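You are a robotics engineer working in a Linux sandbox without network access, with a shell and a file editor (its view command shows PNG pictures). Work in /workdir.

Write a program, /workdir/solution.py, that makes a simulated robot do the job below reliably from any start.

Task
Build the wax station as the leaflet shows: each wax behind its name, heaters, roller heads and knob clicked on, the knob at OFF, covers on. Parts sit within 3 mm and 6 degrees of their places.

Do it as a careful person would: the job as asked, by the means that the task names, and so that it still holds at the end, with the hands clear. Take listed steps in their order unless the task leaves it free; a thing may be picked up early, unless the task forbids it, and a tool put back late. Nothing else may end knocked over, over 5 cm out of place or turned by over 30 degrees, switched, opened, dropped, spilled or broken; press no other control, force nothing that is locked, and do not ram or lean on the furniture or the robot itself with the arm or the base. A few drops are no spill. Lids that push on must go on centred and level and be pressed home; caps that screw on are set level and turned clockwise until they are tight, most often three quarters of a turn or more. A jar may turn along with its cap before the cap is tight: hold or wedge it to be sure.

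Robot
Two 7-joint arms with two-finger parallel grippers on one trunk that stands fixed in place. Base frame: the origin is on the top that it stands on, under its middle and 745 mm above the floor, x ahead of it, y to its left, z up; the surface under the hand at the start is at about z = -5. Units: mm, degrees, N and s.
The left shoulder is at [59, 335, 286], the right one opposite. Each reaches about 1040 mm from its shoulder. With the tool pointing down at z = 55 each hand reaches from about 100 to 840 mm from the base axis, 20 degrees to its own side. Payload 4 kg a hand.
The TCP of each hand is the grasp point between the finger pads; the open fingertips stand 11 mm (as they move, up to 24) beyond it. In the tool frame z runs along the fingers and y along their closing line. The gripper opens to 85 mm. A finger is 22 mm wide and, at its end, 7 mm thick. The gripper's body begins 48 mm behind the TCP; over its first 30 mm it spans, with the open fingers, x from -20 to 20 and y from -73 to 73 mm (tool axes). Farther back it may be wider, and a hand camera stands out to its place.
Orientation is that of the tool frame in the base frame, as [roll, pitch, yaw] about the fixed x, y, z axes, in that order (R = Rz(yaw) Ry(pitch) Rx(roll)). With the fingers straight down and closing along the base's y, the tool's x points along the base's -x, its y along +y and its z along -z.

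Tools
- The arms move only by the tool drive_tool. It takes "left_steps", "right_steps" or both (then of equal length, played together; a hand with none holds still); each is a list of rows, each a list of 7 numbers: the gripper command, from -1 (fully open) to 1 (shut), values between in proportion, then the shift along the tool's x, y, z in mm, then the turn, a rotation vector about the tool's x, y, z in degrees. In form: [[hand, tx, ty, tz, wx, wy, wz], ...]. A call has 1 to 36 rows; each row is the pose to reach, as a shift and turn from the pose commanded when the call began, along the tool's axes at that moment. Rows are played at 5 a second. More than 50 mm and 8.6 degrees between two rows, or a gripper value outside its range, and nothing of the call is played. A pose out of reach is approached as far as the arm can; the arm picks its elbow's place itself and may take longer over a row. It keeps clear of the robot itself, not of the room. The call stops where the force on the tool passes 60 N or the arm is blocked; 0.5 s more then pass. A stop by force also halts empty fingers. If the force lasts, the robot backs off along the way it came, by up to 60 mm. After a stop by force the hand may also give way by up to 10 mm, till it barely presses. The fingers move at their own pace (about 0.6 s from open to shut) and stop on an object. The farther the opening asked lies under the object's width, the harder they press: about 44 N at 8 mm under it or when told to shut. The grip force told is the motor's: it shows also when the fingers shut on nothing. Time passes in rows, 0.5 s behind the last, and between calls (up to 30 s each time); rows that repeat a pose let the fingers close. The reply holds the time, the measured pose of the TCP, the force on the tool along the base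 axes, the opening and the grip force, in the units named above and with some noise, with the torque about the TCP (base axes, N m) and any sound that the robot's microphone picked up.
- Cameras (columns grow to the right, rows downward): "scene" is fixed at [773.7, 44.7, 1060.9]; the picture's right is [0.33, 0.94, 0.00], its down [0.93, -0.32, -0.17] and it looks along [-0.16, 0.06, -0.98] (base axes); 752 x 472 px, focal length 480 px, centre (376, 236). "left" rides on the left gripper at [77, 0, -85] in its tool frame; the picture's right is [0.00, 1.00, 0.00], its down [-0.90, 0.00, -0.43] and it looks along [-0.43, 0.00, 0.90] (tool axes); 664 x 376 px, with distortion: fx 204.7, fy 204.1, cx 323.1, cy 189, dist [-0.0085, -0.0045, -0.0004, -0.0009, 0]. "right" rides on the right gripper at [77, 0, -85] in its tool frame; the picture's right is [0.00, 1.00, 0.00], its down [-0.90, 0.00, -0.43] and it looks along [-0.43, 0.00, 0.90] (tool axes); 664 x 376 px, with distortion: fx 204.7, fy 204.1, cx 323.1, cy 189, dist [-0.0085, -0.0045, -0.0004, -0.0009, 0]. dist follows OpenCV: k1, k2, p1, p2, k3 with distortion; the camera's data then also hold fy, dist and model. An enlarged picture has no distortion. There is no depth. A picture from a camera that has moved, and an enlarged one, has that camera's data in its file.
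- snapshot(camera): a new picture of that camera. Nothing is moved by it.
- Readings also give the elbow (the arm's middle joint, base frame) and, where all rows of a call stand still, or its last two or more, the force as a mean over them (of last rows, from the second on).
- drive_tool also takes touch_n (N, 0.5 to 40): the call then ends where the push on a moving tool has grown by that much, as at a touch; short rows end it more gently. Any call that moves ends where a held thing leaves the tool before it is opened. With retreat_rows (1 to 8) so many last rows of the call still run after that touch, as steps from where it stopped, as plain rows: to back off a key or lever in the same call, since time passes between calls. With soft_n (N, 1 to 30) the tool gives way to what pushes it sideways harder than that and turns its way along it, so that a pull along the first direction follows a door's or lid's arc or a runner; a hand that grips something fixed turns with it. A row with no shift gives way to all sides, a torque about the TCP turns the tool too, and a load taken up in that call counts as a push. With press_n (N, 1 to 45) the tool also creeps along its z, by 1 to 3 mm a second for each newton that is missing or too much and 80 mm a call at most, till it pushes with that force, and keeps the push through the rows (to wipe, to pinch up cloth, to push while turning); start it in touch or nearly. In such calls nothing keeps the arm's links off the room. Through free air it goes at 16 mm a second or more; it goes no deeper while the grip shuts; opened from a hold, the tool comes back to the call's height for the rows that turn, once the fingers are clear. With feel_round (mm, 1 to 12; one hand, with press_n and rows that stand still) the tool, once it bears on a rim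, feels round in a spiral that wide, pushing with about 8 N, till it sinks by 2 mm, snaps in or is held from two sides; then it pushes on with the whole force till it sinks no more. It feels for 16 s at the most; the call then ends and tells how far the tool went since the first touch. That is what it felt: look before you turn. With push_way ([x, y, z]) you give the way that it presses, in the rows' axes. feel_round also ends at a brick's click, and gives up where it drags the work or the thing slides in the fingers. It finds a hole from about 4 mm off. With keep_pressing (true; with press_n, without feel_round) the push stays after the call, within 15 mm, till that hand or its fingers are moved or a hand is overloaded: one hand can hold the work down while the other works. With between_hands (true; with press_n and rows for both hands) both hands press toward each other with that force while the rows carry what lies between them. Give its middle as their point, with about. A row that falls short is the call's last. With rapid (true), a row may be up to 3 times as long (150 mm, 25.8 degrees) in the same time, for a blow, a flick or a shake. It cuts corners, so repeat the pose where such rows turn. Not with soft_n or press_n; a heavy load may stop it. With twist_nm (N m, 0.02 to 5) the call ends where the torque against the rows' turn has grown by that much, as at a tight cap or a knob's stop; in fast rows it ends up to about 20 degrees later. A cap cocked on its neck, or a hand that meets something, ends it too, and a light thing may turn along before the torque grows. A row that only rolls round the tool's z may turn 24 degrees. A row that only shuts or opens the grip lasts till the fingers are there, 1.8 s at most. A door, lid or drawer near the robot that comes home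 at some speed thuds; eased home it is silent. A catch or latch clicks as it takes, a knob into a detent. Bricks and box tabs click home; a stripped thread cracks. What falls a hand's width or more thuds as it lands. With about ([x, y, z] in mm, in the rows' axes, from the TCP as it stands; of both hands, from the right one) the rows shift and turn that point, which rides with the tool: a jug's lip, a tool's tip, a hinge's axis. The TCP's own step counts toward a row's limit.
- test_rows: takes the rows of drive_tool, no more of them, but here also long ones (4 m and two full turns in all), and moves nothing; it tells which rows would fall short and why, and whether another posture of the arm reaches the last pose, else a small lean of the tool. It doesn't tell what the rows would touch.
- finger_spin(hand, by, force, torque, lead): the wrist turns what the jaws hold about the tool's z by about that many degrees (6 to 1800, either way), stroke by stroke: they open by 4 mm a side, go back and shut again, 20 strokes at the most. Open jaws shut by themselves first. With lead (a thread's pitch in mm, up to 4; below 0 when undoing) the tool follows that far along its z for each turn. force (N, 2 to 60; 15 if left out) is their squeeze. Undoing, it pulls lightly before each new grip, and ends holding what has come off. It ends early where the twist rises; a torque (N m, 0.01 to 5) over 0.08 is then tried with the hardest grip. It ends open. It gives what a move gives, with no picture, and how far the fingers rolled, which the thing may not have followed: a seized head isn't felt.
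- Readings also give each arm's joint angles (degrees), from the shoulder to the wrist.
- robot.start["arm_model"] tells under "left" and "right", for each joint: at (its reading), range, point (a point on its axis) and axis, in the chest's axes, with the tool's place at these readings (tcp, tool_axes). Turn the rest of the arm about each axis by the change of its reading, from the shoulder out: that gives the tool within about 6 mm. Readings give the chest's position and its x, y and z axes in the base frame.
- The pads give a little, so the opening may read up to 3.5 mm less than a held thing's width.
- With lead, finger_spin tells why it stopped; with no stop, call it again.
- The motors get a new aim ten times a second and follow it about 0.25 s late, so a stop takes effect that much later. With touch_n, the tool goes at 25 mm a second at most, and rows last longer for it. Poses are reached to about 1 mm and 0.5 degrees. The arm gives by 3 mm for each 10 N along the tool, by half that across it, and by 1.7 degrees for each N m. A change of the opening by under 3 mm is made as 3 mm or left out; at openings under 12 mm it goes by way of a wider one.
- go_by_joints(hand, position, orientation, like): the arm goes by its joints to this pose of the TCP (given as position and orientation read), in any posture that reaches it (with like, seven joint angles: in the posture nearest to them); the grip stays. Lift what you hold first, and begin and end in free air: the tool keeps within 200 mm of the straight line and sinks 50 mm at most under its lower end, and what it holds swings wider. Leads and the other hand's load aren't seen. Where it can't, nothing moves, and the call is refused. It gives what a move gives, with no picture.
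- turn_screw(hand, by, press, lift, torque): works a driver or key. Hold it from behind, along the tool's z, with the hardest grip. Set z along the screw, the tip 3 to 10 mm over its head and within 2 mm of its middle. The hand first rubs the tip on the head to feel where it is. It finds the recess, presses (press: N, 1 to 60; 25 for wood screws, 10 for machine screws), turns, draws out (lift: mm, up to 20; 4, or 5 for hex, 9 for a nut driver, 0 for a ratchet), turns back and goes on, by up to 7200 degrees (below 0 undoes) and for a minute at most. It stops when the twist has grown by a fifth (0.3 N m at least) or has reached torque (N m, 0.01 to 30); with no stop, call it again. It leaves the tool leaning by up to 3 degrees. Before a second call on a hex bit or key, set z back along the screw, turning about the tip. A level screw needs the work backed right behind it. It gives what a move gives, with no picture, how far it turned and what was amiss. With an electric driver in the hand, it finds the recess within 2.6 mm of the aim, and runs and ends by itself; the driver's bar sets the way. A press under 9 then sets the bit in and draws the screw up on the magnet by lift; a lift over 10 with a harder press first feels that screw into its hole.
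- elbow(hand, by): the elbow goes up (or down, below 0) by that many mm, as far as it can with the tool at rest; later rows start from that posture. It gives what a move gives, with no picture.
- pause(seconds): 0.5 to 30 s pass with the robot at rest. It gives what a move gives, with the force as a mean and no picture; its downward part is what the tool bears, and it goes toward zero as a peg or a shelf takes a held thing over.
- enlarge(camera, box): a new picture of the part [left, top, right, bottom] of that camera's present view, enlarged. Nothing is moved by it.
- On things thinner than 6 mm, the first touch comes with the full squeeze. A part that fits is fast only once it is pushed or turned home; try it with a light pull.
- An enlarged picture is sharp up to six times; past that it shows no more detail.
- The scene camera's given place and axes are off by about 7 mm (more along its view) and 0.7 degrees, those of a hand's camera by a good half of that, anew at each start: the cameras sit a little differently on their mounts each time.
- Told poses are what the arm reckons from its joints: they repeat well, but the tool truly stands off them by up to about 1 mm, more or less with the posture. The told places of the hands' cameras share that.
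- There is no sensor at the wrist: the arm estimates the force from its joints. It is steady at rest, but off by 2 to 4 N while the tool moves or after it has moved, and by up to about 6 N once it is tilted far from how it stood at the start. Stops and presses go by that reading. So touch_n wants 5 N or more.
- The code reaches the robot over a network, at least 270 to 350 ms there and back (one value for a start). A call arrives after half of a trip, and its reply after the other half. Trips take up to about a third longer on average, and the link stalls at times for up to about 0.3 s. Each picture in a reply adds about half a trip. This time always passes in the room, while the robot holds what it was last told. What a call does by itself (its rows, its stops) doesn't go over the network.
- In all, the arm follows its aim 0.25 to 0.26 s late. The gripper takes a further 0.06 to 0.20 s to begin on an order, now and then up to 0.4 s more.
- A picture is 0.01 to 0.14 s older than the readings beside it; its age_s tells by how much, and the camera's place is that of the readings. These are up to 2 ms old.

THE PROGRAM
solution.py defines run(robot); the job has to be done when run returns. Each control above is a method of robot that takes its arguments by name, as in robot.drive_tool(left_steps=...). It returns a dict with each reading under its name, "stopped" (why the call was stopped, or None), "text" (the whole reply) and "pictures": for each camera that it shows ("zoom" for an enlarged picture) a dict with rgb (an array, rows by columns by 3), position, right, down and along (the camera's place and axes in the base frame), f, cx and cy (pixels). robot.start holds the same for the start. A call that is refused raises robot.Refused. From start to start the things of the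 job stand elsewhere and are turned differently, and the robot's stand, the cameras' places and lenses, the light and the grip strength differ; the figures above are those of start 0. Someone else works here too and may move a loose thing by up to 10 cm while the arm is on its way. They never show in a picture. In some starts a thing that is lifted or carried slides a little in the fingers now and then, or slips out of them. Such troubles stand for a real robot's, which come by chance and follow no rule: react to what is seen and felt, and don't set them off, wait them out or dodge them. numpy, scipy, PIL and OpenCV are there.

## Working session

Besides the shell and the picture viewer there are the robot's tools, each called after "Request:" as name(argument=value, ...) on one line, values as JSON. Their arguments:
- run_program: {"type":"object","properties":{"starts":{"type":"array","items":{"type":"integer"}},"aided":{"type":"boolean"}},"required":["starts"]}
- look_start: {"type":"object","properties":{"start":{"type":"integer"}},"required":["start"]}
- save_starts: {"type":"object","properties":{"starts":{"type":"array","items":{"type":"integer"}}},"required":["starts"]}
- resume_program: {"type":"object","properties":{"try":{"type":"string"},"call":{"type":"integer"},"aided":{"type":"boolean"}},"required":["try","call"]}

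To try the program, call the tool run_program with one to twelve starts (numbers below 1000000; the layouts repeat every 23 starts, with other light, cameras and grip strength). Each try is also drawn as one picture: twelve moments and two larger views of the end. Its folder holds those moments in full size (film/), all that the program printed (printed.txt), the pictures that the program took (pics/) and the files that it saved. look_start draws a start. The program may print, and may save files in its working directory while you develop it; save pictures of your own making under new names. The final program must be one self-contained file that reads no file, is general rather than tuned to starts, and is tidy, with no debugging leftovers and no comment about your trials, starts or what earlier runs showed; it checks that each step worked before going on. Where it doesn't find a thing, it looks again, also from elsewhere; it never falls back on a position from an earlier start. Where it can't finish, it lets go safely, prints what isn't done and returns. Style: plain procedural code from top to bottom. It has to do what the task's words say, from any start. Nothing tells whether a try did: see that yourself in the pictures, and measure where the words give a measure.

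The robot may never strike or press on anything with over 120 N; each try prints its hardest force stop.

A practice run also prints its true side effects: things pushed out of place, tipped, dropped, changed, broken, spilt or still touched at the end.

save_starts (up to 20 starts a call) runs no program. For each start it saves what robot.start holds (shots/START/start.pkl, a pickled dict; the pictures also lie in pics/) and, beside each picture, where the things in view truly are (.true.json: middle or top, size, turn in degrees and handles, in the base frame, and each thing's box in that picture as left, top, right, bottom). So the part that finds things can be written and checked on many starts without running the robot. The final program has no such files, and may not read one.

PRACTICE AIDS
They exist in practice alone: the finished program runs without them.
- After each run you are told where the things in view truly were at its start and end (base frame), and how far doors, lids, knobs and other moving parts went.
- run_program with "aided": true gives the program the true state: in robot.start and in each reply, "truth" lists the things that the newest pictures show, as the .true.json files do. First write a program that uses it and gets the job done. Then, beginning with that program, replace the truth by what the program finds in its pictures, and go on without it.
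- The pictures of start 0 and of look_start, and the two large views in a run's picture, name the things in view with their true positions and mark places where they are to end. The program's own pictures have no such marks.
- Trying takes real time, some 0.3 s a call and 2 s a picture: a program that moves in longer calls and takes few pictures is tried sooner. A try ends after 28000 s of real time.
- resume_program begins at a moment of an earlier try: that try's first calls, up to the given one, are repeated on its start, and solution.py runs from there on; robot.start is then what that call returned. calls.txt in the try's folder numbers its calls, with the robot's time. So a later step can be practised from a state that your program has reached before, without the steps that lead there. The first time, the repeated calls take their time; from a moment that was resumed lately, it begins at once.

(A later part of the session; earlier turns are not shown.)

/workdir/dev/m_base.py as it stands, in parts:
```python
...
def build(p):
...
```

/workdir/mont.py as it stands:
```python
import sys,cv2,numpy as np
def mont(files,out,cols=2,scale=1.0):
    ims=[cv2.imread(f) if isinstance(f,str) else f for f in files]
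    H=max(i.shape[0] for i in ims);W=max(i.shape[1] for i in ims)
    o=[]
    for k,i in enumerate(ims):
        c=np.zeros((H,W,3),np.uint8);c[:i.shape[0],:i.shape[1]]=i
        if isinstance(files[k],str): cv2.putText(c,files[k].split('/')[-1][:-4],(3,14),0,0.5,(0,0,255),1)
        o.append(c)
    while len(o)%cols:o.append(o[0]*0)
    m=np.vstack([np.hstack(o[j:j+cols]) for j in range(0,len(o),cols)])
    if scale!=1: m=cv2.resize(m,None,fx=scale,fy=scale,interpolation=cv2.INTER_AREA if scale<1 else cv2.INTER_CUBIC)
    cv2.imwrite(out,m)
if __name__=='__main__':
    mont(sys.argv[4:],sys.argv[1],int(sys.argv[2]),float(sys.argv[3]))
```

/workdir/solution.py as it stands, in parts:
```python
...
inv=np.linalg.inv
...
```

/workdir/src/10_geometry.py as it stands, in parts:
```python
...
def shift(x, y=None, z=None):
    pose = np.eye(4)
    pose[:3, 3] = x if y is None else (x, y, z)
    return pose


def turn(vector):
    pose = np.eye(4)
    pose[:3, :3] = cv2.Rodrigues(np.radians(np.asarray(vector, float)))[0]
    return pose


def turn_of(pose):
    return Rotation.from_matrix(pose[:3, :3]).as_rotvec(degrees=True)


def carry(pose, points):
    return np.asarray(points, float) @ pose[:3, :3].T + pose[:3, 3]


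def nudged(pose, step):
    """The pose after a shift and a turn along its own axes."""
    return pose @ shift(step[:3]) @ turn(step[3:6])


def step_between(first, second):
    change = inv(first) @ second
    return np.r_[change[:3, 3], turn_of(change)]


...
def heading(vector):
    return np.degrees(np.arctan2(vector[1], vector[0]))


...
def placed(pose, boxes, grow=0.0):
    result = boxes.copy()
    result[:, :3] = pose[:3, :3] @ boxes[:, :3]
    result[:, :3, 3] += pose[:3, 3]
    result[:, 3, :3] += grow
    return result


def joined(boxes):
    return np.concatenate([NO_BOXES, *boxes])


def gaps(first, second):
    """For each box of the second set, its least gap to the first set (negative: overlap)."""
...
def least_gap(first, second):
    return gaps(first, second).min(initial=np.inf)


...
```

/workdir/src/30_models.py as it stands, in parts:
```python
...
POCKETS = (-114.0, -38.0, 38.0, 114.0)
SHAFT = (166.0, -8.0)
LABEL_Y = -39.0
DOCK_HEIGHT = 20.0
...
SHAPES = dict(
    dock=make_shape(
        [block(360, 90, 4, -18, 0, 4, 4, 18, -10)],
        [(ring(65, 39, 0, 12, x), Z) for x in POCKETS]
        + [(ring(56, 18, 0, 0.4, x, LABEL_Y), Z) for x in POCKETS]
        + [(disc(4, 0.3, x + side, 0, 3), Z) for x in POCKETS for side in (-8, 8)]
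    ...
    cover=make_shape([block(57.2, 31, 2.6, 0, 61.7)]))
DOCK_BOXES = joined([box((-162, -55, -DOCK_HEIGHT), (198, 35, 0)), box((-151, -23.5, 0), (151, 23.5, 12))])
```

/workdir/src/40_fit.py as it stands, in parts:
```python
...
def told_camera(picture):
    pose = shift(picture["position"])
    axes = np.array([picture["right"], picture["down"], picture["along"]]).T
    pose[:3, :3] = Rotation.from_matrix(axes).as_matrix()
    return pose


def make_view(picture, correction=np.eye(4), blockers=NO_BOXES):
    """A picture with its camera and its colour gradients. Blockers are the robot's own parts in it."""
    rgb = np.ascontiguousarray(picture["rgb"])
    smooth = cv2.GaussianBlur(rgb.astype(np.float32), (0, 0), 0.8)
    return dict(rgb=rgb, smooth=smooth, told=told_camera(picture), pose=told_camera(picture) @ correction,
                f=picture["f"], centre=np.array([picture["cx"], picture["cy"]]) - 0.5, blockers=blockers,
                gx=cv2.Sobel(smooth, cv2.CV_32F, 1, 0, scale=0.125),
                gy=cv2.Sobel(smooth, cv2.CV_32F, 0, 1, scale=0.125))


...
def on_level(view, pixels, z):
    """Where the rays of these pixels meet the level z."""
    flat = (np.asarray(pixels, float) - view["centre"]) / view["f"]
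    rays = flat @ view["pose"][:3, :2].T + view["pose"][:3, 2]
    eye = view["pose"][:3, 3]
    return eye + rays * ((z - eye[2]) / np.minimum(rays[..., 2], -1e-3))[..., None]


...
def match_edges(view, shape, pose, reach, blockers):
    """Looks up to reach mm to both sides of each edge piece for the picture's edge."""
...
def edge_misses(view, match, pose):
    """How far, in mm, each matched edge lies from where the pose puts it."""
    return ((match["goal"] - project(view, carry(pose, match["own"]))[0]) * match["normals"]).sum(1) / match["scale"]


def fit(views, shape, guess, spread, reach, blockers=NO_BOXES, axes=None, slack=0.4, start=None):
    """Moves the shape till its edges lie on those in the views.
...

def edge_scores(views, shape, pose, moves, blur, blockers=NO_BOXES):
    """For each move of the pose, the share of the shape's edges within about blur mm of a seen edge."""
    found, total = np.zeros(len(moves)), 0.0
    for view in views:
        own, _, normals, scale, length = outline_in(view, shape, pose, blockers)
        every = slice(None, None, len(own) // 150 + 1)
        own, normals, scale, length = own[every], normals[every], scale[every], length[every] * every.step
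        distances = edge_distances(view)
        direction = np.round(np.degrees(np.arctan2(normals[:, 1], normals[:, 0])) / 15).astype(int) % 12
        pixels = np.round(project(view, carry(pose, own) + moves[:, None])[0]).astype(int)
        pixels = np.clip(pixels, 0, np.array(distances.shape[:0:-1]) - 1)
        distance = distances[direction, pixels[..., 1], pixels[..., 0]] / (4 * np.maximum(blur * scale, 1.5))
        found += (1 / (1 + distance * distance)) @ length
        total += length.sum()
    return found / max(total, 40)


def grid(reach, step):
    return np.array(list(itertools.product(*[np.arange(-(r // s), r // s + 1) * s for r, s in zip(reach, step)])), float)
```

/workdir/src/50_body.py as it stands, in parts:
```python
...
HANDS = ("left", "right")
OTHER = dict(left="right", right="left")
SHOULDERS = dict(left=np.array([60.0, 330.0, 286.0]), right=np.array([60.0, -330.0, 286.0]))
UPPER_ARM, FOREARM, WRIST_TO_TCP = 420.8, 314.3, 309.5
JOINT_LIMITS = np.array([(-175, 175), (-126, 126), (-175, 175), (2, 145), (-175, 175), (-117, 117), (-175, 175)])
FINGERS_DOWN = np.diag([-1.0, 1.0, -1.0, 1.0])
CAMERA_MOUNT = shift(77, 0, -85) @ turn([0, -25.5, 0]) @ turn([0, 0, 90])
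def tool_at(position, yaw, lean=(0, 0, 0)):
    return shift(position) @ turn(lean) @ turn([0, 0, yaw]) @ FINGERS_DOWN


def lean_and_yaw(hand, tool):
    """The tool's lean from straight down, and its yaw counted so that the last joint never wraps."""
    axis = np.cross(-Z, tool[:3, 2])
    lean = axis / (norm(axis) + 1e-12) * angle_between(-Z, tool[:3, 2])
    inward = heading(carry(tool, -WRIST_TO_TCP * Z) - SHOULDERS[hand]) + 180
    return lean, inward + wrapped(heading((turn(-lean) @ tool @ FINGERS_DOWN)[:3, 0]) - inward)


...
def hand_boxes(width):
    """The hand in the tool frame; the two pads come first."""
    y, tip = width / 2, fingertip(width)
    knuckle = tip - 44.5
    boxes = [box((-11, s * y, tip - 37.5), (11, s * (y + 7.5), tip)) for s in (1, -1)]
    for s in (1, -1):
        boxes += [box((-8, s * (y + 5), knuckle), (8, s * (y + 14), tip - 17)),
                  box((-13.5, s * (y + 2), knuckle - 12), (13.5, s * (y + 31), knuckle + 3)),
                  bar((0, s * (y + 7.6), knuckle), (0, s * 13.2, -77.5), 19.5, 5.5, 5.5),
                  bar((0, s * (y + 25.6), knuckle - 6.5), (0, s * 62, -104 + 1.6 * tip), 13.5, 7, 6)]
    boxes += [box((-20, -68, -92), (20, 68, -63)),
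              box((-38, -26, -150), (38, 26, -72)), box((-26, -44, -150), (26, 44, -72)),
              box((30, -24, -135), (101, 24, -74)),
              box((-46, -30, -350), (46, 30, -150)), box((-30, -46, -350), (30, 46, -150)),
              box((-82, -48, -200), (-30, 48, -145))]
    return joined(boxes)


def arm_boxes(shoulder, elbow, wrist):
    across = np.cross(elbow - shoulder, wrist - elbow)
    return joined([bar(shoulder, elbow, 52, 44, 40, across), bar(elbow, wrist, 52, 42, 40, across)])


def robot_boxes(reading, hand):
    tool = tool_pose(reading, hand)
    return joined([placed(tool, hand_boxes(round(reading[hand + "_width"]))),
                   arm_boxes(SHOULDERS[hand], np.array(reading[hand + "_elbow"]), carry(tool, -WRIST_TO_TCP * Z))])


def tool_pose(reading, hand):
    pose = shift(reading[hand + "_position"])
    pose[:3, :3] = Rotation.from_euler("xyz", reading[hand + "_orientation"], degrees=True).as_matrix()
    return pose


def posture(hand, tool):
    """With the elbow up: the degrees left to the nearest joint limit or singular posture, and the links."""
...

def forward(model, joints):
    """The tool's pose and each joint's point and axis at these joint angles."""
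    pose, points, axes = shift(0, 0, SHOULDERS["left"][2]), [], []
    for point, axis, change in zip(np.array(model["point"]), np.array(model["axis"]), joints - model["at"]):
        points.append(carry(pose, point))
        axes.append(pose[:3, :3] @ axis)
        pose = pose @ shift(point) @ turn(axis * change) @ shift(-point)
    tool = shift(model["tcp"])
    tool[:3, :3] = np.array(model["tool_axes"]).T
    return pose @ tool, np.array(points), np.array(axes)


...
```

View /workdir/pics/a.png

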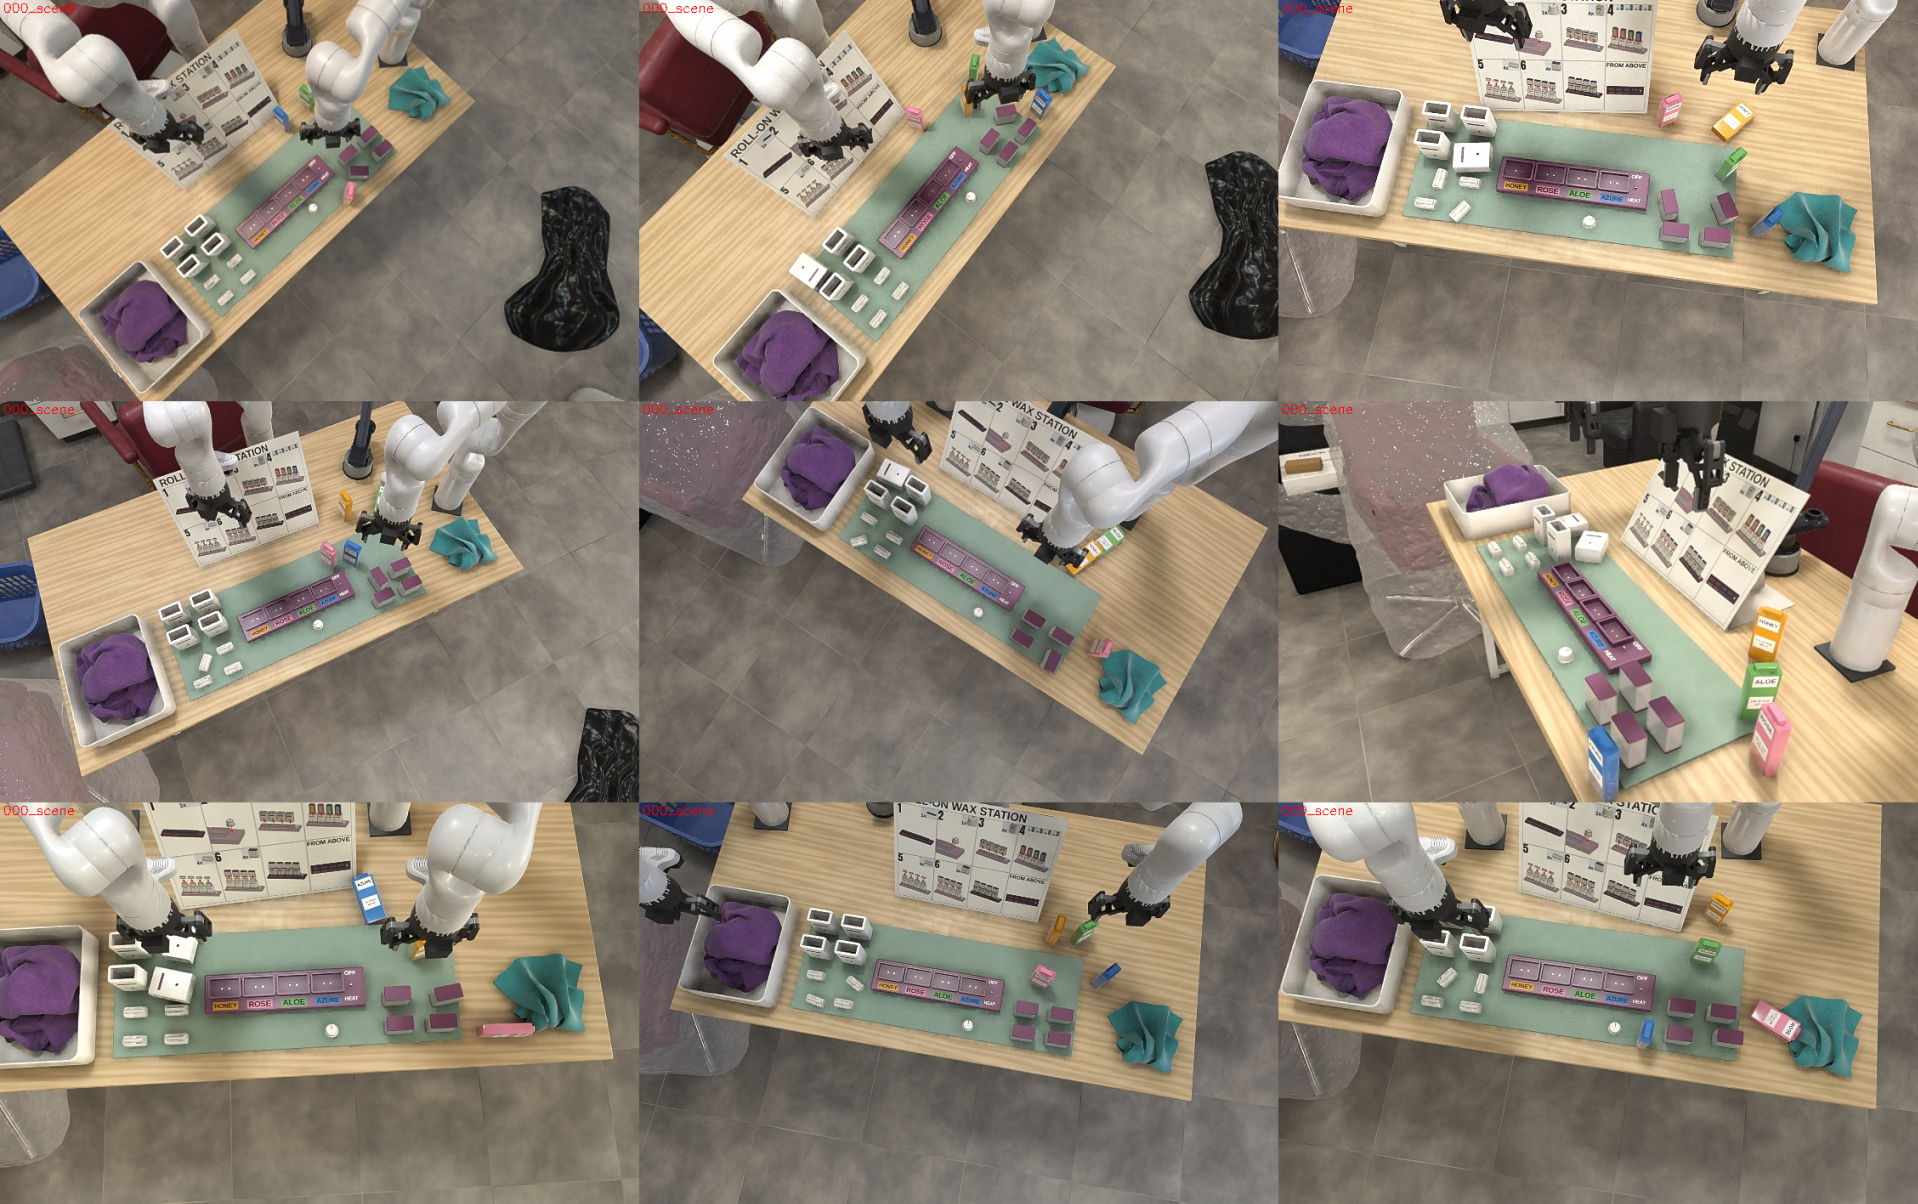

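```bash
cd /workdir && python3 - <<'EOF'
import re
p='src/50_body.py';s=open(p).read()
s=s.replace("box((-82, -48, -200), (-30, 48, -145))]","box((30, -48, -200), (85, 48, -145))]")
i=s.index("def forward(model")
open('dev/kin.py','w').write(s[i:])
s=s[:i]
s=s.replace("JOINT_LIMITS = np.array([(-175, 175), (-126, 126), (-175, 175), (2, 145), (-175, 175), (-117, 117), (-175, 175)])\n","")
open(p,'w').write(s)
p='src/40_fit.py';s=open(p).read()
s=s.replace("return dict(rgb=rgb, smooth=smooth, told","return dict(rgb=rgb, told")
s+='''def search(views, shape, guess, reach, swing, step, blockers=NO_BOXES):
    """The best pose within reach (mm along its own axes) and swing (degrees of yaw) of the guess, and its score."""
    moves = grid(reach, (step, step, 2 * step)) @ guess[:3, :3].T
    notch = np.degrees(step / norm(shape["edges"][0][:, :2], axis=1).max())
    best = guess, -1.0
    for yaw in grid([swing], [notch])[:, 0]:
        pose = guess @ turn([0, 0, yaw])
        scores = edge_scores(views, shape, pose, moves, 0.7 * step, blockers)
        if scores.max() > best[1]:
            best = shift(moves[scores.argmax()]) @ pose, scores.max()
    return best


'''
open(p,'w').write(s)
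EOF
cat > src/60_robot.py <<'EOF'
# ----------------------------------------------------------------------------------------------
# Driving the robot. A step that goes wrong raises RuntimeError; the main loop then recovers.
# ----------------------------------------------------------------------------------------------

ROW_MM, ROW_DEGREES, ROWS_PER_CALL = 34.0, 7.0, 18
GIVE_PER_NEWTON = 0.36
FULL_OPENING = 85.0


def call(job, control, **arguments):
    try:
        reply = getattr(job["robot"], control)(**arguments)
    except job["robot"].Refused as refusal:
        raise RuntimeError(f"{control} was refused: {refusal}") from refusal
    if "left_position" in reply:
        job["reading"] = reply
    job["clicks"] += any(sound in str(reply.get("heard")) for sound in ("snap", "click"))
    return reply


def tool_of(job, hand):
    return tool_pose(job["reading"], hand)


def force_on(job, hand):
    return np.array(job["reading"][hand + "_wrist_force"])


def opening_of(job, hand):
    return job["reading"][hand + "_width"]


def note_aim(job, hand, asked):
    """Rows count from the commanded pose, which is not told: it is reckoned along, and reset when far off."""
    force = force_on(job, hand)
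    felt = shift(-force * GIVE_PER_NEWTON * (norm(force) > 8)) @ tool_of(job, hand)
    miss = step_between(asked, felt)
    job["aim"][hand] = nudged(asked, miss * (0.25 if norm(miss[:3]) < 1.5 and norm(miss[3:]) < 0.8 else 1))


def drive(job, hand, poses, **options):
    """Plays the poses as rows. Tells whether a touch ended them."""
    grip = float(1 - 2 * job["opening"][hand] / FULL_OPENING)
    for chunk in np.array_split(np.array(poses), -(-len(poses) // ROWS_PER_CALL)):
        rows = [[grip, *step_between(job["aim"][hand], pose).round(3).tolist()] for pose in chunk]
        stopped = call(job, "drive_tool", **{hand + "_steps": rows}, **options)["stopped"]
        note_aim(job, hand, chunk[-1])
        held = job["held"][hand]
        if held and ("left the tool" in str(stopped) or opening_of(job, hand) < 8):
            held["part"].update(state="lost", pose=tool_of(job, hand) @ held["in_tool"])
            job["held"][hand] = None
            raise RuntimeError(f"the {held['part']['name']} slipped out of the fingers")
        if stopped and not options:
            raise RuntimeError(stopped)
        if stopped:
            return True
    return False


def rows_along(poses, pace=1.0):
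    """Evenly spaced poses along a chain of poses, with shorter steps at both ends."""
    steps = np.array([step_between(a, b) for a, b in zip(poses, poses[1:])])
    cost = np.maximum(norm(steps[:, :3], axis=1) / ROW_MM, norm(steps[:, 3:], axis=1) / ROW_DEGREES) / pace + 1e-6
    strides = np.ones(int(np.ceil(cost.sum() + (cost.sum() > 0.4))))
    strides[[0, -1]] = 0.5
    marks = np.interp(strides.cumsum() / strides.sum() * cost.sum(), np.r_[0, cost.cumsum()], np.arange(len(poses)))
    whole = np.minimum(marks.astype(int), len(steps) - 1)
    return [nudged(poses[k], steps[k] * (mark - k)) for k, mark in zip(whole, marks)]


def glide(job, hand, goal, pace=0.5, **options):
    return drive(job, hand, rows_along([job["aim"][hand], goal], pace), **options)


def feel_to(job, hand, goal, force=7.0):
    """Goes slowly toward the goal. Tells whether it met something first."""
    return glide(job, hand, goal, 0.15, touch_n=force)


def set_opening(job, hand, width):
    width = float(np.clip(width, 0, FULL_OPENING))
    if width != job["opening"][hand]:
        job["opening"][hand] = width
        drive(job, hand, [job["aim"][hand]] * 2)


def raise_elbow(job, hand):
    """The elbow drifts as the tool turns; the reach is reckoned for the elbow on top."""
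    links = posture(hand, tool_of(job, hand))[1]
    sunk = links[1][2] - job["reading"][hand + "_elbow"][2] if links else 0
    if sunk > 15:
        call(job, "elbow", hand=hand, by=float(round(sunk - 2)))
        note_aim(job, hand, job["aim"][hand])


def look(job, camera, point, radius):
    """An enlarged view of the ball of that radius round the point."""
    whole = job["robot"].start["pictures"][camera]
    pose = told_camera(whole) if camera == "scene" else tool_of(job, camera) @ CAMERA_MOUNT
    local = carry(inv(pose @ job["correction"][camera]), point)
    size = np.array(whole["rgb"].shape[1::-1])
    half = size / size[1] * np.clip(whole["f"] * radius / max(local[2], 30), size[1] / 12, size[1] * 0.45)
    middle = np.clip(local[:2] / max(local[2], 30) * whole["f"] + (whole["cx"], whole["cy"]), half, size - half)
    reply = call(job, "enlarge", camera=camera, box=np.r_[middle - half, middle + half].astype(int).tolist())
    body = joined([robot_boxes(job["reading"], hand) for hand in HANDS])
    view = make_view(reply["pictures"]["zoom"], job["correction"][camera],
                     body[gaps(box((-1, -1, -1), (1, 1, 1), pose), body) > 2])
    view.update(camera=camera, tool=None if camera == "scene" else tool_of(job, camera))
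    return view


EOF
cat > src/65_paths.py <<'EOF'
# ----------------------------------------------------------------------------------------------
# Ways through free air.
# ----------------------------------------------------------------------------------------------

RESTS = dict(left=tool_at((300, 600, 330), 130), right=tool_at((300, -600, 330), -130))
TRAVEL_GAP = 14.0
CLEAR_SIGHT = carry(turn([0, -10, 0]), Z)


def part_boxes(part, pose=None):
    return placed(part["pose"] if pose is None else pose, BOXES[part["kind"]])


def things(job, *left_out):
    """The boxes of the dock and of the parts that stand or lie about."""
    return joined([part_boxes(part) for part in job["parts"]
                   if part["state"] in ("loose", "set") and not any(part is other for other in left_out)])


def obstacles(job, hand, *left_out):
    other = OTHER[hand]
    return joined([things(job, *left_out), *job["room"].values(), placed(RESTS[other], hand_boxes(FULL_OPENING)),
                   arm_boxes(*posture(other, RESTS[other])[1])])


def moving_boxes(job, hand):
    held = job["held"][hand]
    if held:
        return joined([hand_boxes(round(opening_of(job, hand))), part_boxes(held["part"], held["in_tool"])])
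    return joined([hand_boxes(round(width)) for width in {round(opening_of(job, hand)), round(job["opening"][hand])}])


def taut(heights):
    """The heights of a string drawn tight over these."""
    result = np.array(heights, float)
    for i, j in itertools.combinations(range(len(heights)), 2):
        result[i:j + 1] = np.maximum(result[i:j + 1], np.linspace(heights[i], heights[j], j - i + 1))
    return result


def crossing(hand, start, goal, bulge, moving, fixed):
    """Poses from over the start to over the goal that clear the fixed boxes, or None if out of reach."""
    ends = np.array([np.r_[pose[:3, 3], np.hstack(lean_and_yaw(hand, pose))] for pose in (start, goal)])
    change = ends[1] - ends[0]
    count = int(max((norm(change[:2]) + norm(bulge)) / 16, norm(change[3:]) / 8)) + 2
    poses = []
    for t in np.linspace(0, 1, count):
        mix = ends[0] + t * change
        pose = tool_at(mix[:3] + bulge * np.sin(np.pi * t), mix[6], mix[3:6])
        while pose[2, 3] < 480 and (gap := least_gap(placed(pose, moving), fixed)) < TRAVEL_GAP:
            pose[2, 3] += max(TRAVEL_GAP - gap, 5)
        poses.append(pose)
    poses = np.array(poses)
    poses[:, 2, 3] = taut(poses[:, 2, 3])
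    if poses[:, 2, 3].max() < 480 and all(posture(hand, pose)[0] > 0 for pose in poses[1:]):
        return list(poses)
    return None


def route(job, hand, goal):
    """Rows that go up, across and down; straight if that is in reach and low enough, else in a bow."""
    start, moving, fixed = job["aim"][hand], moving_boxes(job, hand), obstacles(job, hand)
    out = ((start[:3, 3] + goal[:3, 3]) / 2 - SHOULDERS[hand]) * (1, 1, 0)
    best, least = None, np.inf
    for bow in (0, 50, -50, 100, -100, 170, -170):
        if abs(bow) >= least:
            break
        poses = crossing(hand, start, goal, bow * out / norm(out), moving, fixed)
        if poses:
            cost = abs(bow) + max(pose[2, 3] for pose in poses) - max(poses[0][2, 3], poses[-1][2, 3])
            if cost < least:
                best, least = poses, cost
    if best is None:
        raise RuntimeError(f"the {hand} hand finds no free way")
    legs = [leg for leg in ([start, best[0]], best, [best[-1], goal]) if norm(leg[0] - leg[-1]) > 1e-3]
    return [row for leg in legs for row in rows_along(leg, 0.8 if job["held"][hand] else 1.0)] or [goal]


def is_at(job, hand, goal, within=4.0):
    return norm(step_between(goal, tool_of(job, hand)) * (1, 1, 1, 2, 2, 2)) < within


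def go_to(job, hand, goal):
    for _ in range(3):
        drive(job, hand, route(job, hand, goal))
        raise_elbow(job, hand)
        if is_at(job, hand, goal):
            return
    raise RuntimeError(f"the {hand} hand did not get where it was sent")


def rest(job, hand):
    if not is_at(job, hand, RESTS[hand], 20):
        go_to(job, hand, RESTS[hand])


def travel(job, hand, goal):
    """One hand works at a time: the other makes way first."""
    rest(job, OTHER[hand])
    go_to(job, hand, goal)


def nearer_hand(point):
    return min(HANDS, key=lambda hand: abs(norm((point - SHOULDERS[hand])[:2]) - 380))


def viewpoint(job, hand, point, spin, outward, sideways, distance):
    """A free tool pose whose camera looks at the point; the angles count from the line shoulder to point."""
    bearing = heading(point - SHOULDERS[hand])
    moving, fixed = moving_boxes(job, hand), obstacles(job, hand)
    for more_lean, farther in sorted(itertools.product(range(-40, 60, 8), (0, 50, 100, 150, -60)),
                                     key=lambda change: abs(change[0]) + abs(change[1]) / 6):
        tool = tool_at((0, 0, 0), bearing + 180 + spin, carry(turn([0, 0, bearing]), (sideways, -outward - more_lean, 0)))
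        tool[:3, 3] = point - carry(tool, CAMERA_MOUNT[:3, 3] + CLEAR_SIGHT * (distance + farther))
        if posture(hand, tool)[0] > 12 and tool[2, 3] < 420 and least_gap(placed(tool, moving), fixed) > TRAVEL_GAP:
            return tool
    return None


def look_round(job, hand, point, radius, stances):
    """Views of the point from each stance that the hand can take."""
    views = []
    job["opening"][hand] = FULL_OPENING
    tools = [tool for stance in stances if (tool := viewpoint(job, hand, point, *stance)) is not None]
    if tools and norm(turn_of(inv(job["aim"][hand]) @ tools[-1])) < norm(turn_of(inv(job["aim"][hand]) @ tools[0])):
        tools.reverse()
    for tool in tools:
        travel(job, hand, tool)
        views.append(look(job, hand, point, radius))
    return views


EOF
python3 - <<'EOF'
p='/workdir/src/30_models.py';s=open(p).read()
s=s.replace('''DOCK_BOXES = joined([box((-162, -55, -DOCK_HEIGHT), (198, 35, 0)), box((-151, -23.5, 0), (151, 23.5, 12))])
''','''BOXES = dict(
    dock=joined([box((-162, -55, -DOCK_HEIGHT), (198, 35, 0)), box((-3, -2, 0), (3, 2, 10), shift(*SHAFT, 0))]
                + [box((-151, side * 19.5, 0), (151, side * 23.5, 12)) for side in (1, -1)]
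                + [box((x + side * 32.5, -20, 0), (x + side * 37, 20, 12)) for x in POCKETS for side in (1, -1)]),
    knob=joined([box((-14.5, -6, 0), (14.5, 6, 19), turn([0, 0, yaw])) for yaw in (0, 45, 90, 135)]),
    heater=box((-32, -19, 0), (32, 19, 85)),
    wax=joined([box((-25, -12, 0), (25, 12, 105)), box((-17, -6.5, 105), (17, 6.5, 113))]),
    head=joined([box((-24.5, -11.5, 0), (24.5, 11.5, 15)), box((-23, -7, 15), (23, 7, 23))]),
    cover=box((-29, -16, 0), (29, 16, 62)))
''')
open(p,'w').write(s)
EOF
cat > src/70_room.py <<'EOF'
# ----------------------------------------------------------------------------------------------
# Finding the dock, truing the cameras on it, and finding what stands round it.
# ----------------------------------------------------------------------------------------------

TRUING_STANCES = ((-95, 0, 0, 270), (-50, 10, 22, 380), (0, 32, 0, 290), (50, 10, -22, 380), (95, 0, 0, 270))


def find_dock(view):
    """The dock in an overview, sought round each blue patch that may be one of its labels."""
    hsv = cv2.cvtColor(cv2.GaussianBlur(view["rgb"].astype(np.float32) / 255, (0, 0), 0.8), cv2.COLOR_RGB2HSV)
    blue = np.uint8((np.abs(hsv[..., 0] - 222) < 30) & (hsv[..., 1] > 0.2))
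    _, _, sizes, middles = cv2.connectedComponentsWithStats(cv2.morphologyEx(blue, cv2.MORPH_CLOSE, np.ones((3, 3))))
    seeds = on_level(view, middles[1:][sizes[1:, cv2.CC_STAT_AREA] > 20], DOCK_HEIGHT + 3)
    best = None, 0.0
    for seed, yaw in itertools.product(seeds[norm(seeds, axis=1) < 1000], range(0, 360, 3)):
        pose = shift(seed) @ turn([0, 0, yaw]) @ shift(0, -LABEL_Y, 0)
        moves = (grid((4, 4, 0), (4, 4, 1)) + np.outer(POCKETS, X)[:, None]).reshape(-1, 3) @ pose[:3, :3].T
        scores = edge_scores([view], SHAPES["dock"], pose, moves, 3, least=1200)
        if scores.max() > best[1]:
            best = shift(moves[scores.argmax()]) @ pose, scores.max()
    return best


def true_camera(job, camera, views, doubt):
    """Reckons from its views of the dock how the camera really sits, and where the dock is.

    Doubt is how far off, in mm, the dock's known place may be. Tells whether the views sufficed.
    """
    dock, shape, seen = job["dock"], SHAPES["dock"], []
    for view in views:
        guess = search([view], shape, dock["pose"], (36, 36, 24), 3, 4)[0]
        guess = search([view], shape, guess, (5, 5, 9), 1.5, 1.5)[0]
        pose, share = fit([view], shape, guess, (4, 4, 6, 0.7, 0.7, 1), 2, slack=0.01)
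        if share > 0.55:
            match = match_edges(view, shape, pose, 0.6, NO_BOXES)
            trusted = (np.abs(edge_misses(view, match, pose)) < 0.5) & (match["own"][:, 2] > 0)
            seen.append((view, match, np.sqrt(match["sure"] * match["length"] * trusted / 10) / 0.1))
    if len(seen) < (1 if camera == "scene" else 3):
        return False
    mount = np.repeat((8, 0.7) if camera == "scene" else (4, 0.4), 3)
    spreads = np.r_[doubt, doubt, doubt, 0.1, 0.1, doubt / 8, mount, np.tile(np.repeat((0.25, 0.05), 3), len(seen))]

    def misses(steps):
        pose, rows = nudged(dock["pose"], steps[:6]), [steps / spreads]
        for (view, match, weight), jitter in zip(seen, steps[12:].reshape(-1, 6)):
            moved = dict(view, pose=nudged(nudged(view["told"], steps[6:12]), jitter))
            rows.append(edge_misses(moved, match, pose) * weight)
        return np.concatenate(rows)

    steps = least_squares(misses, np.zeros(len(spreads)), x_scale=spreads).x
    dock["pose"] = nudged(dock["pose"], steps[:6])
    job["correction"][camera] = nudged(np.eye(4), steps[6:12])
    for view in views:
        view["pose"] = view["told"] @ job["correction"][camera]
    return True


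EOF
sed -i 's/def edge_scores(views, shape, pose, moves, blur, blockers=NO_BOXES):/def edge_scores(views, shape, pose, moves, blur, blockers=NO_BOXES, least=40):/; s/    return found \/ max(total, 40)/    return found \/ max(total, least)/' src/40_fit.py
cat > dev/trace.py <<'EOF'

# ---- development only ----
import pickle, time, os, traceback
np.set_printoptions(precision=2,suppress=True,linewidth=170)
VIEWS=[];TAG=['']
_look=look
def look(job,camera,point,radius):
    v=_look(job,camera,point,radius);v['n']=len(VIEWS);v['tag']=TAG[0];v['call']=NCALL[0]
    k={a:v[a] for a in('told','pose','f','centre','blockers','camera','tool','n','tag','call')}
    k['png']=cv2.imencode('.png',v['rgb'])[1];k['width']={h:opening_of(job,h) for h in HANDS}
    k['state']=pickle.dumps({a:job[a] for a in job if a not in('robot','reading','views')})
    VIEWS.append(k);return v
_call=call;NCALL=[0];CALLS=open('mycalls.txt','w')
def call(job,control,**kw):
    r=_call(job,control,**kw);NCALL[0]+=1
    h=kw.get('hand') or ('left' if 'left_steps' in kw else 'right' if 'right_steps' in kw else None)
    if h and h+'_position' in r:
        ex={k:v for k,v in r.items() if not k.startswith(('left_','right_','chest','text','truth','pictures','time_s','stopped ')) and 'joints allow' not in k and v is not None}
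        print(NCALL[0],r['time_s'],control,h,len(kw.get(h+'_steps',[])),{k:v for k,v in kw.items() if 'steps' not in k and k!='hand'},r[h+'_position'],r[h+'_orientation'],'F',r[h+'_wrist_force'],'w',r[h+'_width'],'j',np.round(r[h+'_joint angles']).astype(int).tolist(),ex or '',file=CALLS,flush=True)
    else: print(NCALL[0],control,kw if control!='test_rows' else '','view',len(VIEWS),file=CALLS,flush=True)
    return r
def dump(job):
    pickle.dump(dict(views=VIEWS,job={a:job[a] for a in job if a not in('robot','views')}),open('log.pkl','wb'))
EOF
cat > dev/x_survey.py <<'EOF'
SURVEY_STANCES=((-25,12,24,400),(0,5,0,400),(25,12,-24,400))
def run(robot):
    st=robot.start
    job=dict(robot=robot,reading=st,aim={h:tool_pose(st,h) for h in HANDS},opening={h:85. for h in HANDS},held={h:None for h in HANDS},
      correction={c:np.eye(4) for c in('scene',*HANDS)},clicks=0,parts=[],room={})
    try:
        job['room']['unseen']=box((-500,-1500,-50),(1500,1500,200))
        for h in HANDS:
            glide(job,h,shift(0,0,max(0,330-job['aim'][h][2,3]))@job['aim'][h],1);rest(job,h)
        body=joined([robot_boxes(job['reading'],h) for h in HANDS])
        pic=call(job,'snapshot',camera='scene')['pictures']['scene'];job['overview']=pic
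        t=time.time();pose,sc=find_dock(make_view(pic,blockers=body));print('dock',pose[:3,3],heading(pose[:3,0]),sc,time.time()-t)
        job['dock']=dict(kind='dock',name='dock',state='set',pose=pose);job['parts'].append(job['dock'])
        job['room']['unseen']=joined([box((-500,-1500,-50),(1500,1500,125)),box((-380,200,-50),(330,480,255),pose)])
        for h,doubt in(('right',15),('left',.7)):
            TAG[0]='true'
            vs=look_round(job,h,carry(job['dock']['pose'],(18,-10,0)),150,TRUING_STANCES)
            t=time.time();ok=true_camera(job,h,vs,doubt)
            print(h,len(vs),ok,step_between(np.eye(4),job['correction'][h]),job['dock']['pose'][:3,3],turn_of(job['dock']['pose']),time.time()-t)
            for k,z in enumerate([(-280,0,-20),(20,0,-20),(370,-50,-20),(340,170,-20)]):
                p=carry(job['dock']['pose'],z);TAG[0]='zone%d'%k
                if nearer_hand(p)==h: print('zone',k,h,len(look_round(job,h,p,190,SURVEY_STANCES)))
        rest(job,'left');TAG[0]='true'
        vs=[look(job,'scene',job['dock']['pose'][:3,3],170)];ok=true_camera(job,'scene',vs,.01)
        print('scene',ok,step_between(np.eye(4),job['correction']['scene']))
        for k,z in enumerate([(-280,0,-20),(20,0,-20),(370,-50,-20),(340,170,-20)]):
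            TAG[0]='zone%d'%k;look(job,'scene',carry(job['dock']['pose'],z),200)
        print('time',job['reading']['time_s'])
    except Exception: traceback.print_exc(file=__import__('sys').stdout)
    finally: dump(job)
EOF
cat > dev/build.sh <<'EOF'
#!/bin/bash
cd /workdir; cat src/*.py "$@" > solution.py; python3 -m py_compile solution.py
EOF
chmod +x dev/build.sh; dev/build.sh dev/trace.py dev/x_survey.py; python3 --version
```

```text
Python 3.13.15
```

Request:
run_program(starts=[19,6], aided=true)

```text
start 19: the program ran to its end; ended at 8 s after 4 calls; force stops 0; side effects: none; picture: runs/008_start19/film.png
truly, at the start (base frame, mm): honey wax cartridge middle [330.0, 309.0, 48.0], turned 69.0 degrees; roller cover middle [627.0, 187.0, 30.0], turned 86.0 degrees; rose wax cartridge middle [477.0, 247.0, 56.0], turned -34.0 degrees; roller cover middle [642.0, 288.0, 30.0], turned 35.0 degrees; aloe wax cartridge middle [293.0, 211.0, 48.0], turned -159.0 degrees; roller cover middle [562.0, 192.0, 30.0], turned 86.0 degrees; azure wax cartridge middle [337.0, 136.0, 48.0], turned 81.0 degrees; roller cover middle [569.0, 284.0, 30.0], turned 86.0 degrees; cartridge heater middle [469.0, -297.0, 18.0], turned -4.0 degrees; roller head middle [591.0, -301.0, 11.0], turned 86.0 degrees; cartridge heater middle [450.0, -383.0, 42.0], turned 86.0 degrees; roller head middle [576.0, -376.0, 11.0], turned 43.0 degrees; cartridge heater middle [382.0, -286.0, 42.0], turned 86.0 degrees; roller head middle [527.0, -297.0, 11.0], turned 86.0 degrees; cartridge heater middle [375.0, -378.0, 42.0], turned 86.0 degrees; roller head middle [520.0, -388.0, 11.0], turned 86.0 degrees
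truly, at the end (base frame, mm): honey wax cartridge middle [330.0, 309.0, 48.0], turned 69.0 degrees; roller cover middle [627.0, 187.0, 30.0], turned 86.0 degrees; rose wax cartridge middle [477.0, 247.0, 56.0], turned -34.0 degrees; roller cover middle [642.0, 288.0, 30.0], turned 35.0 degrees; aloe wax cartridge middle [293.0, 211.0, 48.0], turned -159.0 degrees; roller cover middle [562.0, 192.0, 30.0], turned 86.0 degrees; azure wax cartridge middle [337.0, 136.0, 48.0], turned 81.0 degrees; roller cover middle [569.0, 284.0, 30.0], turned 86.0 degrees; cartridge heater middle [469.0, -297.0, 18.0], turned -4.0 degrees; roller head middle [591.0, -301.0, 11.0], turned 86.0 degrees; cartridge heater middle [450.0, -383.0, 42.0], turned 86.0 degrees; roller head middle [576.0, -376.0, 11.0], turned 43.0 degrees; cartridge heater middle [382.0, -286.0, 42.0], turned 86.0 degrees; roller head middle [527.0, -297.0, 11.0], turned 86.0 degrees; cartridge heater middle [375.0, -378.0, 42.0], turned 86.0 degrees; roller head middle [520.0, -388.0, 11.0], turned 86.0 degrees
Traceback (most recent call last):
  File "solution.py", line 836, in run
    glide(job,h,shift(0,0,max(0,330-job['aim'][h][2,3]))@job['aim'][h],1);rest(job,h)
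                                                                          ~~~~^^^^^^^
  File "solution.py", line 709, in rest
    go_to(job, hand, RESTS[hand])
    ~~~~~^^^^^^^^^^^^^^^^^^^^^^^^
  File "solution.py", line 700, in go_to
    drive(job, hand, route(job, hand, goal))
                     ~~~~~^^^^^^^^^^^^^^^^^
  File "solution.py", line 689, in route
    raise RuntimeError(f"the {hand} hand finds no free way")
RuntimeError: the right hand finds no free way

start 6: the program ran to its end; ended at 69 s after 38 calls; force stops 0; side effects: none; picture: runs/008_start6/film.png
truly, at the start (base frame, mm): honey wax cartridge middle [306.0, 64.0, 64.0], turned 1.0 degrees; roller cover middle [485.0, 143.0, 38.0], turned 129.0 degrees; rose wax cartridge middle [323.0, -94.0, 56.0], turned 59.0 degrees; roller cover middle [427.0, 214.0, 38.0], turned 129.0 degrees; aloe wax cartridge middle [213.0, 109.0, 64.0], turned -26.0 degrees; roller cover middle [434.0, 102.0, 38.0], turned 129.0 degrees; azure wax cartridge middle [360.0, 278.0, 56.0], turned 27.0 degrees; roller cover middle [362.0, 169.0, 38.0], turned -91.0 degrees; cartridge heater middle [687.0, -324.0, 50.0], turned 129.0 degrees; roller head middle [792.0, -239.0, 19.0], turned 129.0 degrees; cartridge heater middle [744.0, -395.0, 50.0], turned 129.0 degrees; roller head middle [850.0, -311.0, 19.0], turned 129.0 degrees; cartridge heater middle [628.0, -371.0, 50.0], turned 129.0 degrees; roller head middle [741.0, -280.0, 19.0], turned 129.0 degrees; cartridge heater middle [684.0, -467.0, 26.0], turned 133.0 degrees; roller head middle [799.0, -352.0, 19.0], turned 129.0 degrees
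truly, at the end (base frame, mm): honey wax cartridge middle [306.0, 64.0, 64.0], turned 1.0 degrees; roller cover middle [485.0, 143.0, 38.0], turned 129.0 degrees; rose wax cartridge middle [323.0, -94.0, 56.0], turned 59.0 degrees; roller cover middle [427.0, 214.0, 38.0], turned 129.0 degrees; aloe wax cartridge middle [213.0, 109.0, 64.0], turned -26.0 degrees; roller cover middle [434.0, 102.0, 38.0], turned 129.0 degrees; azure wax cartridge middle [360.0, 278.0, 56.0], turned 27.0 degrees; roller cover middle [362.0, 169.0, 38.0], turned -91.0 degrees; cartridge heater middle [687.0, -324.0, 50.0], turned 129.0 degrees; roller head middle [792.0, -239.0, 19.0], turned 129.0 degrees; cartridge heater middle [744.0, -395.0, 50.0], turned 129.0 degrees; roller head middle [850.0, -311.0, 19.0], turned 129.0 degrees; cartridge heater middle [628.0, -371.0, 50.0], turned 129.0 degrees; roller head middle [741.0, -280.0, 19.0], turned 129.0 degrees; cartridge heater middle [684.0, -467.0, 26.0], turned 133.0 degrees; roller head middle [799.0, -352.0, 19.0], turned 129.0 degrees
dock [ 570.48 -125.18   23.  ] 126.0 0.7759005940101857 1.1231200695037842
right 5 True [ 1.01 -2.78  8.11 -0.46 -0.37  0.58] [ 567.36 -128.65   27.16] [ -0.12   0.08 128.84] 1.294978380203247
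zone 0 right 3
zone 1 right 3
Traceback (most recent call last):
  File "solution.py", line 849, in run
    if nearer_hand(p)==h: print('zone',k,h,len(look_round(job,h,p,190,SURVEY_STANCES)))
                                               ~~~~~~~~~~^^^^^^^^^^^^^^^^^^^^^^^^^^^^
  File "solution.py", line 743, in look_round
    travel(job, hand, tool)
    ~~~~~~^^^^^^^^^^^^^^^^^
  File "solution.py", line 715, in travel
    go_to(job, hand, goal)
    ~~~~~^^^^^^^^^^^^^^^^^
  File "solution.py", line 704, in go_to
    raise RuntimeError(f"the {hand} hand did not get where it was sent")
RuntimeError: the right hand did not get where it was sent
```

```bash
cd /workdir; cat runs/008_start19/mycalls.txt | cut -c1-260; grep -v enlarge runs/008_start6/mycalls.txt | cut -c1-330; python3 -c "
exec(open('dev/util.py').read())
for i in sorted(map(int,os.listdir('shots'))):
    st=pickle.load(open(f'shots/{i}/start.pkl','rb'));print(i,[np.round(st['arm_model'][h]['point'][1]).tolist() for h in HANDS],st['chest position'],st['left_position'],st['right_position'])
" | head -8
```

```text
1 0.9 drive_tool left 1 {} [426.7, 170.9, 340.3] [-180.0, 0.0, 179.9] F [0.2, -0.3, -0.4] w 85.1 j [-2, 15, -34, 86, 8, 82, 148] 
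2 3.7 drive_tool left 10 {} [362.8, 385.8, 335.3] [-179.9, 0.0, -115.0] F [0.9, -1.3, -1.9] w 85.1 j [-24, 0, -14, 101, 0, 79, 126] 
3 6.5 drive_tool left 10 {} [299.3, 600.6, 329.9] [179.9, -0.3, -50.0] F [1.7, 0.7, -1.4] w 85.1 j [-42, 7, 7, 94, -1, 78, 100] 
4 7.9 drive_tool right 3 {} [497.8, -306.8, 329.8] [180.0, 0.1, 179.9] F [-0.3, 1.5, -1.2] w 85.1 j [-36, 30, -66, 80, 28, 87, 152] 
1 0.9 drive_tool left 1 {} [449.6, 93.2, 330.2] [-180.0, 0.0, 179.9] F [1.0, -2.2, 0.8] w 85.3 j [16, 22, -22, 77, 8, 83, 142] 
2 3.9 drive_tool left 10 {} [374.3, 346.7, 330.0] [179.9, -0.2, -115.0] F [2.0, -1.8, -0.5] w 85.3 j [-7, 1, -4, 101, 0, 78, 118] 
3 6.8 drive_tool left 10 {} [299.5, 600.6, 330.5] [-179.7, -0.1, -50.0] F [2.7, -3.0, 0.6] w 85.3 j [-31, 7, 21, 95, -3, 78, 102] 
4 8.3 drive_tool right 3 {} [473.3, -267.5, 330.0] [-179.9, 0.1, 179.9] F [1.2, -0.7, -0.9] w 85.3 j [-37, 35, -81, 83, 35, 90, 138] 
5 11.2 drive_tool right 10 {} [387.3, -433.6, 330.1] [179.7, 0.1, 114.8] F [1.7, -0.8, -0.2] w 85.3 j [-79, 19, -80, 96, 19, 81, 111] 
6 14.2 drive_tool right 10 {} [300.1, -600.1, 330.3] [-179.9, 0.1, 50.1] F [-0.1, 0.1, 0.1] w 85.3 j [-97, 15, -62, 93, 14, 80, 84] 
7 snapshot {'camera': 'scene'} view 0
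8 18.9 drive_tool right 10 {} [457.2, -338.8, 310.6] [-179.9, 0.2, 88.3] F [0.8, -1.2, 0.4] w 85.3 j [-46, 25, -66, 90, 23, 80, 66] 
9 21.6 drive_tool right 9 {} [582.7, -130.3, 203.7] [-179.7, 0.1, 118.9] F [0.5, -1.4, 1.7] w 85.3 j [-5, 51, -59, 69, 42, 82, 70] 
10 24.0 elbow right 0 {'by': 57.0} [582.2, -130.9, 204.1] [-179.9, 0.0, 118.9] F [0.6, 0.0, -0.4] w 85.3 j [10, 40, -21, 70, 14, 72, 88] 
12 27.3 drive_tool right 9 {} [476.3, -37.4, 288.9] [157.8, 10.0, 71.8] F [1.1, 0.0, 1.4] w 85.3 j [46, 28, -5, 79, 28, 76, 16] 
14 30.6 drive_tool right 10 {} [494.1, -138.0, 208.9] [-180.0, -16.0, 24.1] F [0.8, -1.1, 0.8] w 85.3 j [23, 18, -1, 106, 1, 39, 0] 
16 34.0 drive_tool right 10 {} [557.4, -218.7, 288.7] [-158.0, 10.1, -24.1] F [-0.3, -0.8, -0.9] w 85.3 j [2, 27, 7, 79, -28, 77, -15] 
18 37.3 drive_tool right 9 {} [558.0, -75.8, 203.4] [-179.8, 0.0, -71.0] F [0.0, -1.4, 1.3] w 85.3 j [38, 39, 22, 72, -14, 72, -88] 
20 43.0 drive_tool right 15 {} [668.3, -490.5, 326.8] [-153.2, -0.5, -26.4] F [0.8, -0.4, 0.1] w 85.3 j [-26, 45, 6, 40, -31, 95, 1] 
22 45.9 drive_tool right 7 {} [708.3, -344.8, 314.4] [179.9, -4.8, -1.4] F [0.9, -1.3, 1.4] w 85.3 j [2, 48, 11, 32, -9, 96, 3] 
24 48.7 drive_tool right 7 {} [677.1, -223.8, 283.6] [153.2, -0.8, 23.7] F [1.0, -3.2, 0.9] w 85.3 j [30, 44, 19, 52, 14, 82, 5] 
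26 52.2 drive_tool right 10 {} [442.8, -29.9, 282.6] [153.2, -0.8, 48.8] F [1.2, -1.5, 1.0] w 85.3 j [62, 25, 11, 85, 23, 72, -11] 
28 55.0 drive_tool right 7 {} [523.4, -126.5, 314.6] [-179.8, -4.9, 23.8] F [-0.2, 0.3, 0.7] w 85.3 j [33, 24, 14, 76, -6, 77, 6] 
30 57.9 drive_tool right 7 {} [539.8, -252.5, 283.1] [-152.9, -0.9, -1.4] F [-0.2, 0.2, -1.1] w 85.3 j [2, 26, 16, 85, -34, 78, 21] 
32 61.3 drive_tool right 10 {} [321.9, -45.9, 288.0] [-156.9, 6.4, 41.9] F [2.1, -0.5, -0.7] w 85.3 j [30, 18, -1, 93, -21, 80, 16] 
34 64.1 drive_tool right 7 {} [207.6, -1.0, 313.6] [179.9, -5.0, 65.6] F [0.1, -0.9, 0.5] w 85.3 j [52, 5, -15, 101, 1, 70, -2] 
36 66.9 drive_tool right 7 {} [89.3, 15.3, 283.9] [154.6, -1.7, 89.7] F [1.2, -1.7, 1.1] w 85.3 j [83, 12, -29, 106, 31, 75, -33] {'right hand out of reach, approached as far as the arm can': "row 7 (row 7: the arm would meet the robot's body; short by 7.0 mm and 2.0 degrees)"}
37 67.9 drive_tool right 1 {} [89.3, 15.4, 284.1] [154.6, -1.7, 89.7] F [1.0, -1.7, 1.2] w 85.3 j [83, 12, -29, 105, 31, 75, -33] {'right hand out of reach, approached as far as the arm can': "row 1 (row 1: the arm would meet the robot's body; short by 7.0 mm and 2.0 degrees)"}
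38 69.0 drive_tool right 1 {} [89.3, 15.4, 284.0] [154.6, -1.7, 89.7] F [1.1, -1.6, 1.0] w 85.3 j [83, 12, -29, 105, 31, 75, -33] {'right hand out of reach, approached as far as the arm can': "row 1 (row 1: the arm would meet the robot's body; short by 7.0 mm and 2.0 degrees)"}
0 [[59.0, 335.0, 0.0], [60.0, -335.0, 0.0]] [-0.0, -0.1, 285.7] [484.3, 245.8, 252.9] [442.0, -126.2, 330.1]
2 [[58.0, 335.0, 0.0], [60.0, -335.0, 0.0]] [0.1, -0.1, 285.8] [491.1, 233.3, 301.9] [429.9, -163.2, 341.9]
3 [[62.0, 335.0, 0.0], [56.0, -334.0, 0.0]] [-0.0, 0.0, 285.9] [455.4, 64.5, 256.8] [452.6, -300.7, 302.2]
4 [[58.0, 335.0, 0.0], [59.0, -335.0, 0.0]] [-0.1, -0.0, 285.8] [494.2, 226.0, 261.2] [429.7, -163.8, 265.6]
5 [[63.0, 334.0, 0.0], [60.0, -335.0, 0.0]] [0.0, 0.2, 285.9] [550.5, 313.2, 273.7] [440.5, -131.5, 335.2]
6 [[62.0, 335.0, 0.0], [57.0, -334.0, 0.0]] [-0.2, 0.1, 285.9] [449.8, 93.0, 319.4] [473.5, -267.3, 280.3]
7 [[63.0, 334.0, 0.0], [63.0, -335.0, 0.0]] [0.1, -0.1, 285.8] [459.7, -2.5, 361.0] [455.7, -431.1, 354.2]
8 [[62.0, 335.0, 0.0], [56.0, -334.0, 0.0]] [0.1, 0.2, 285.9] [363.2, 99.8, 347.0] [464.1, -283.3, 337.8]
```

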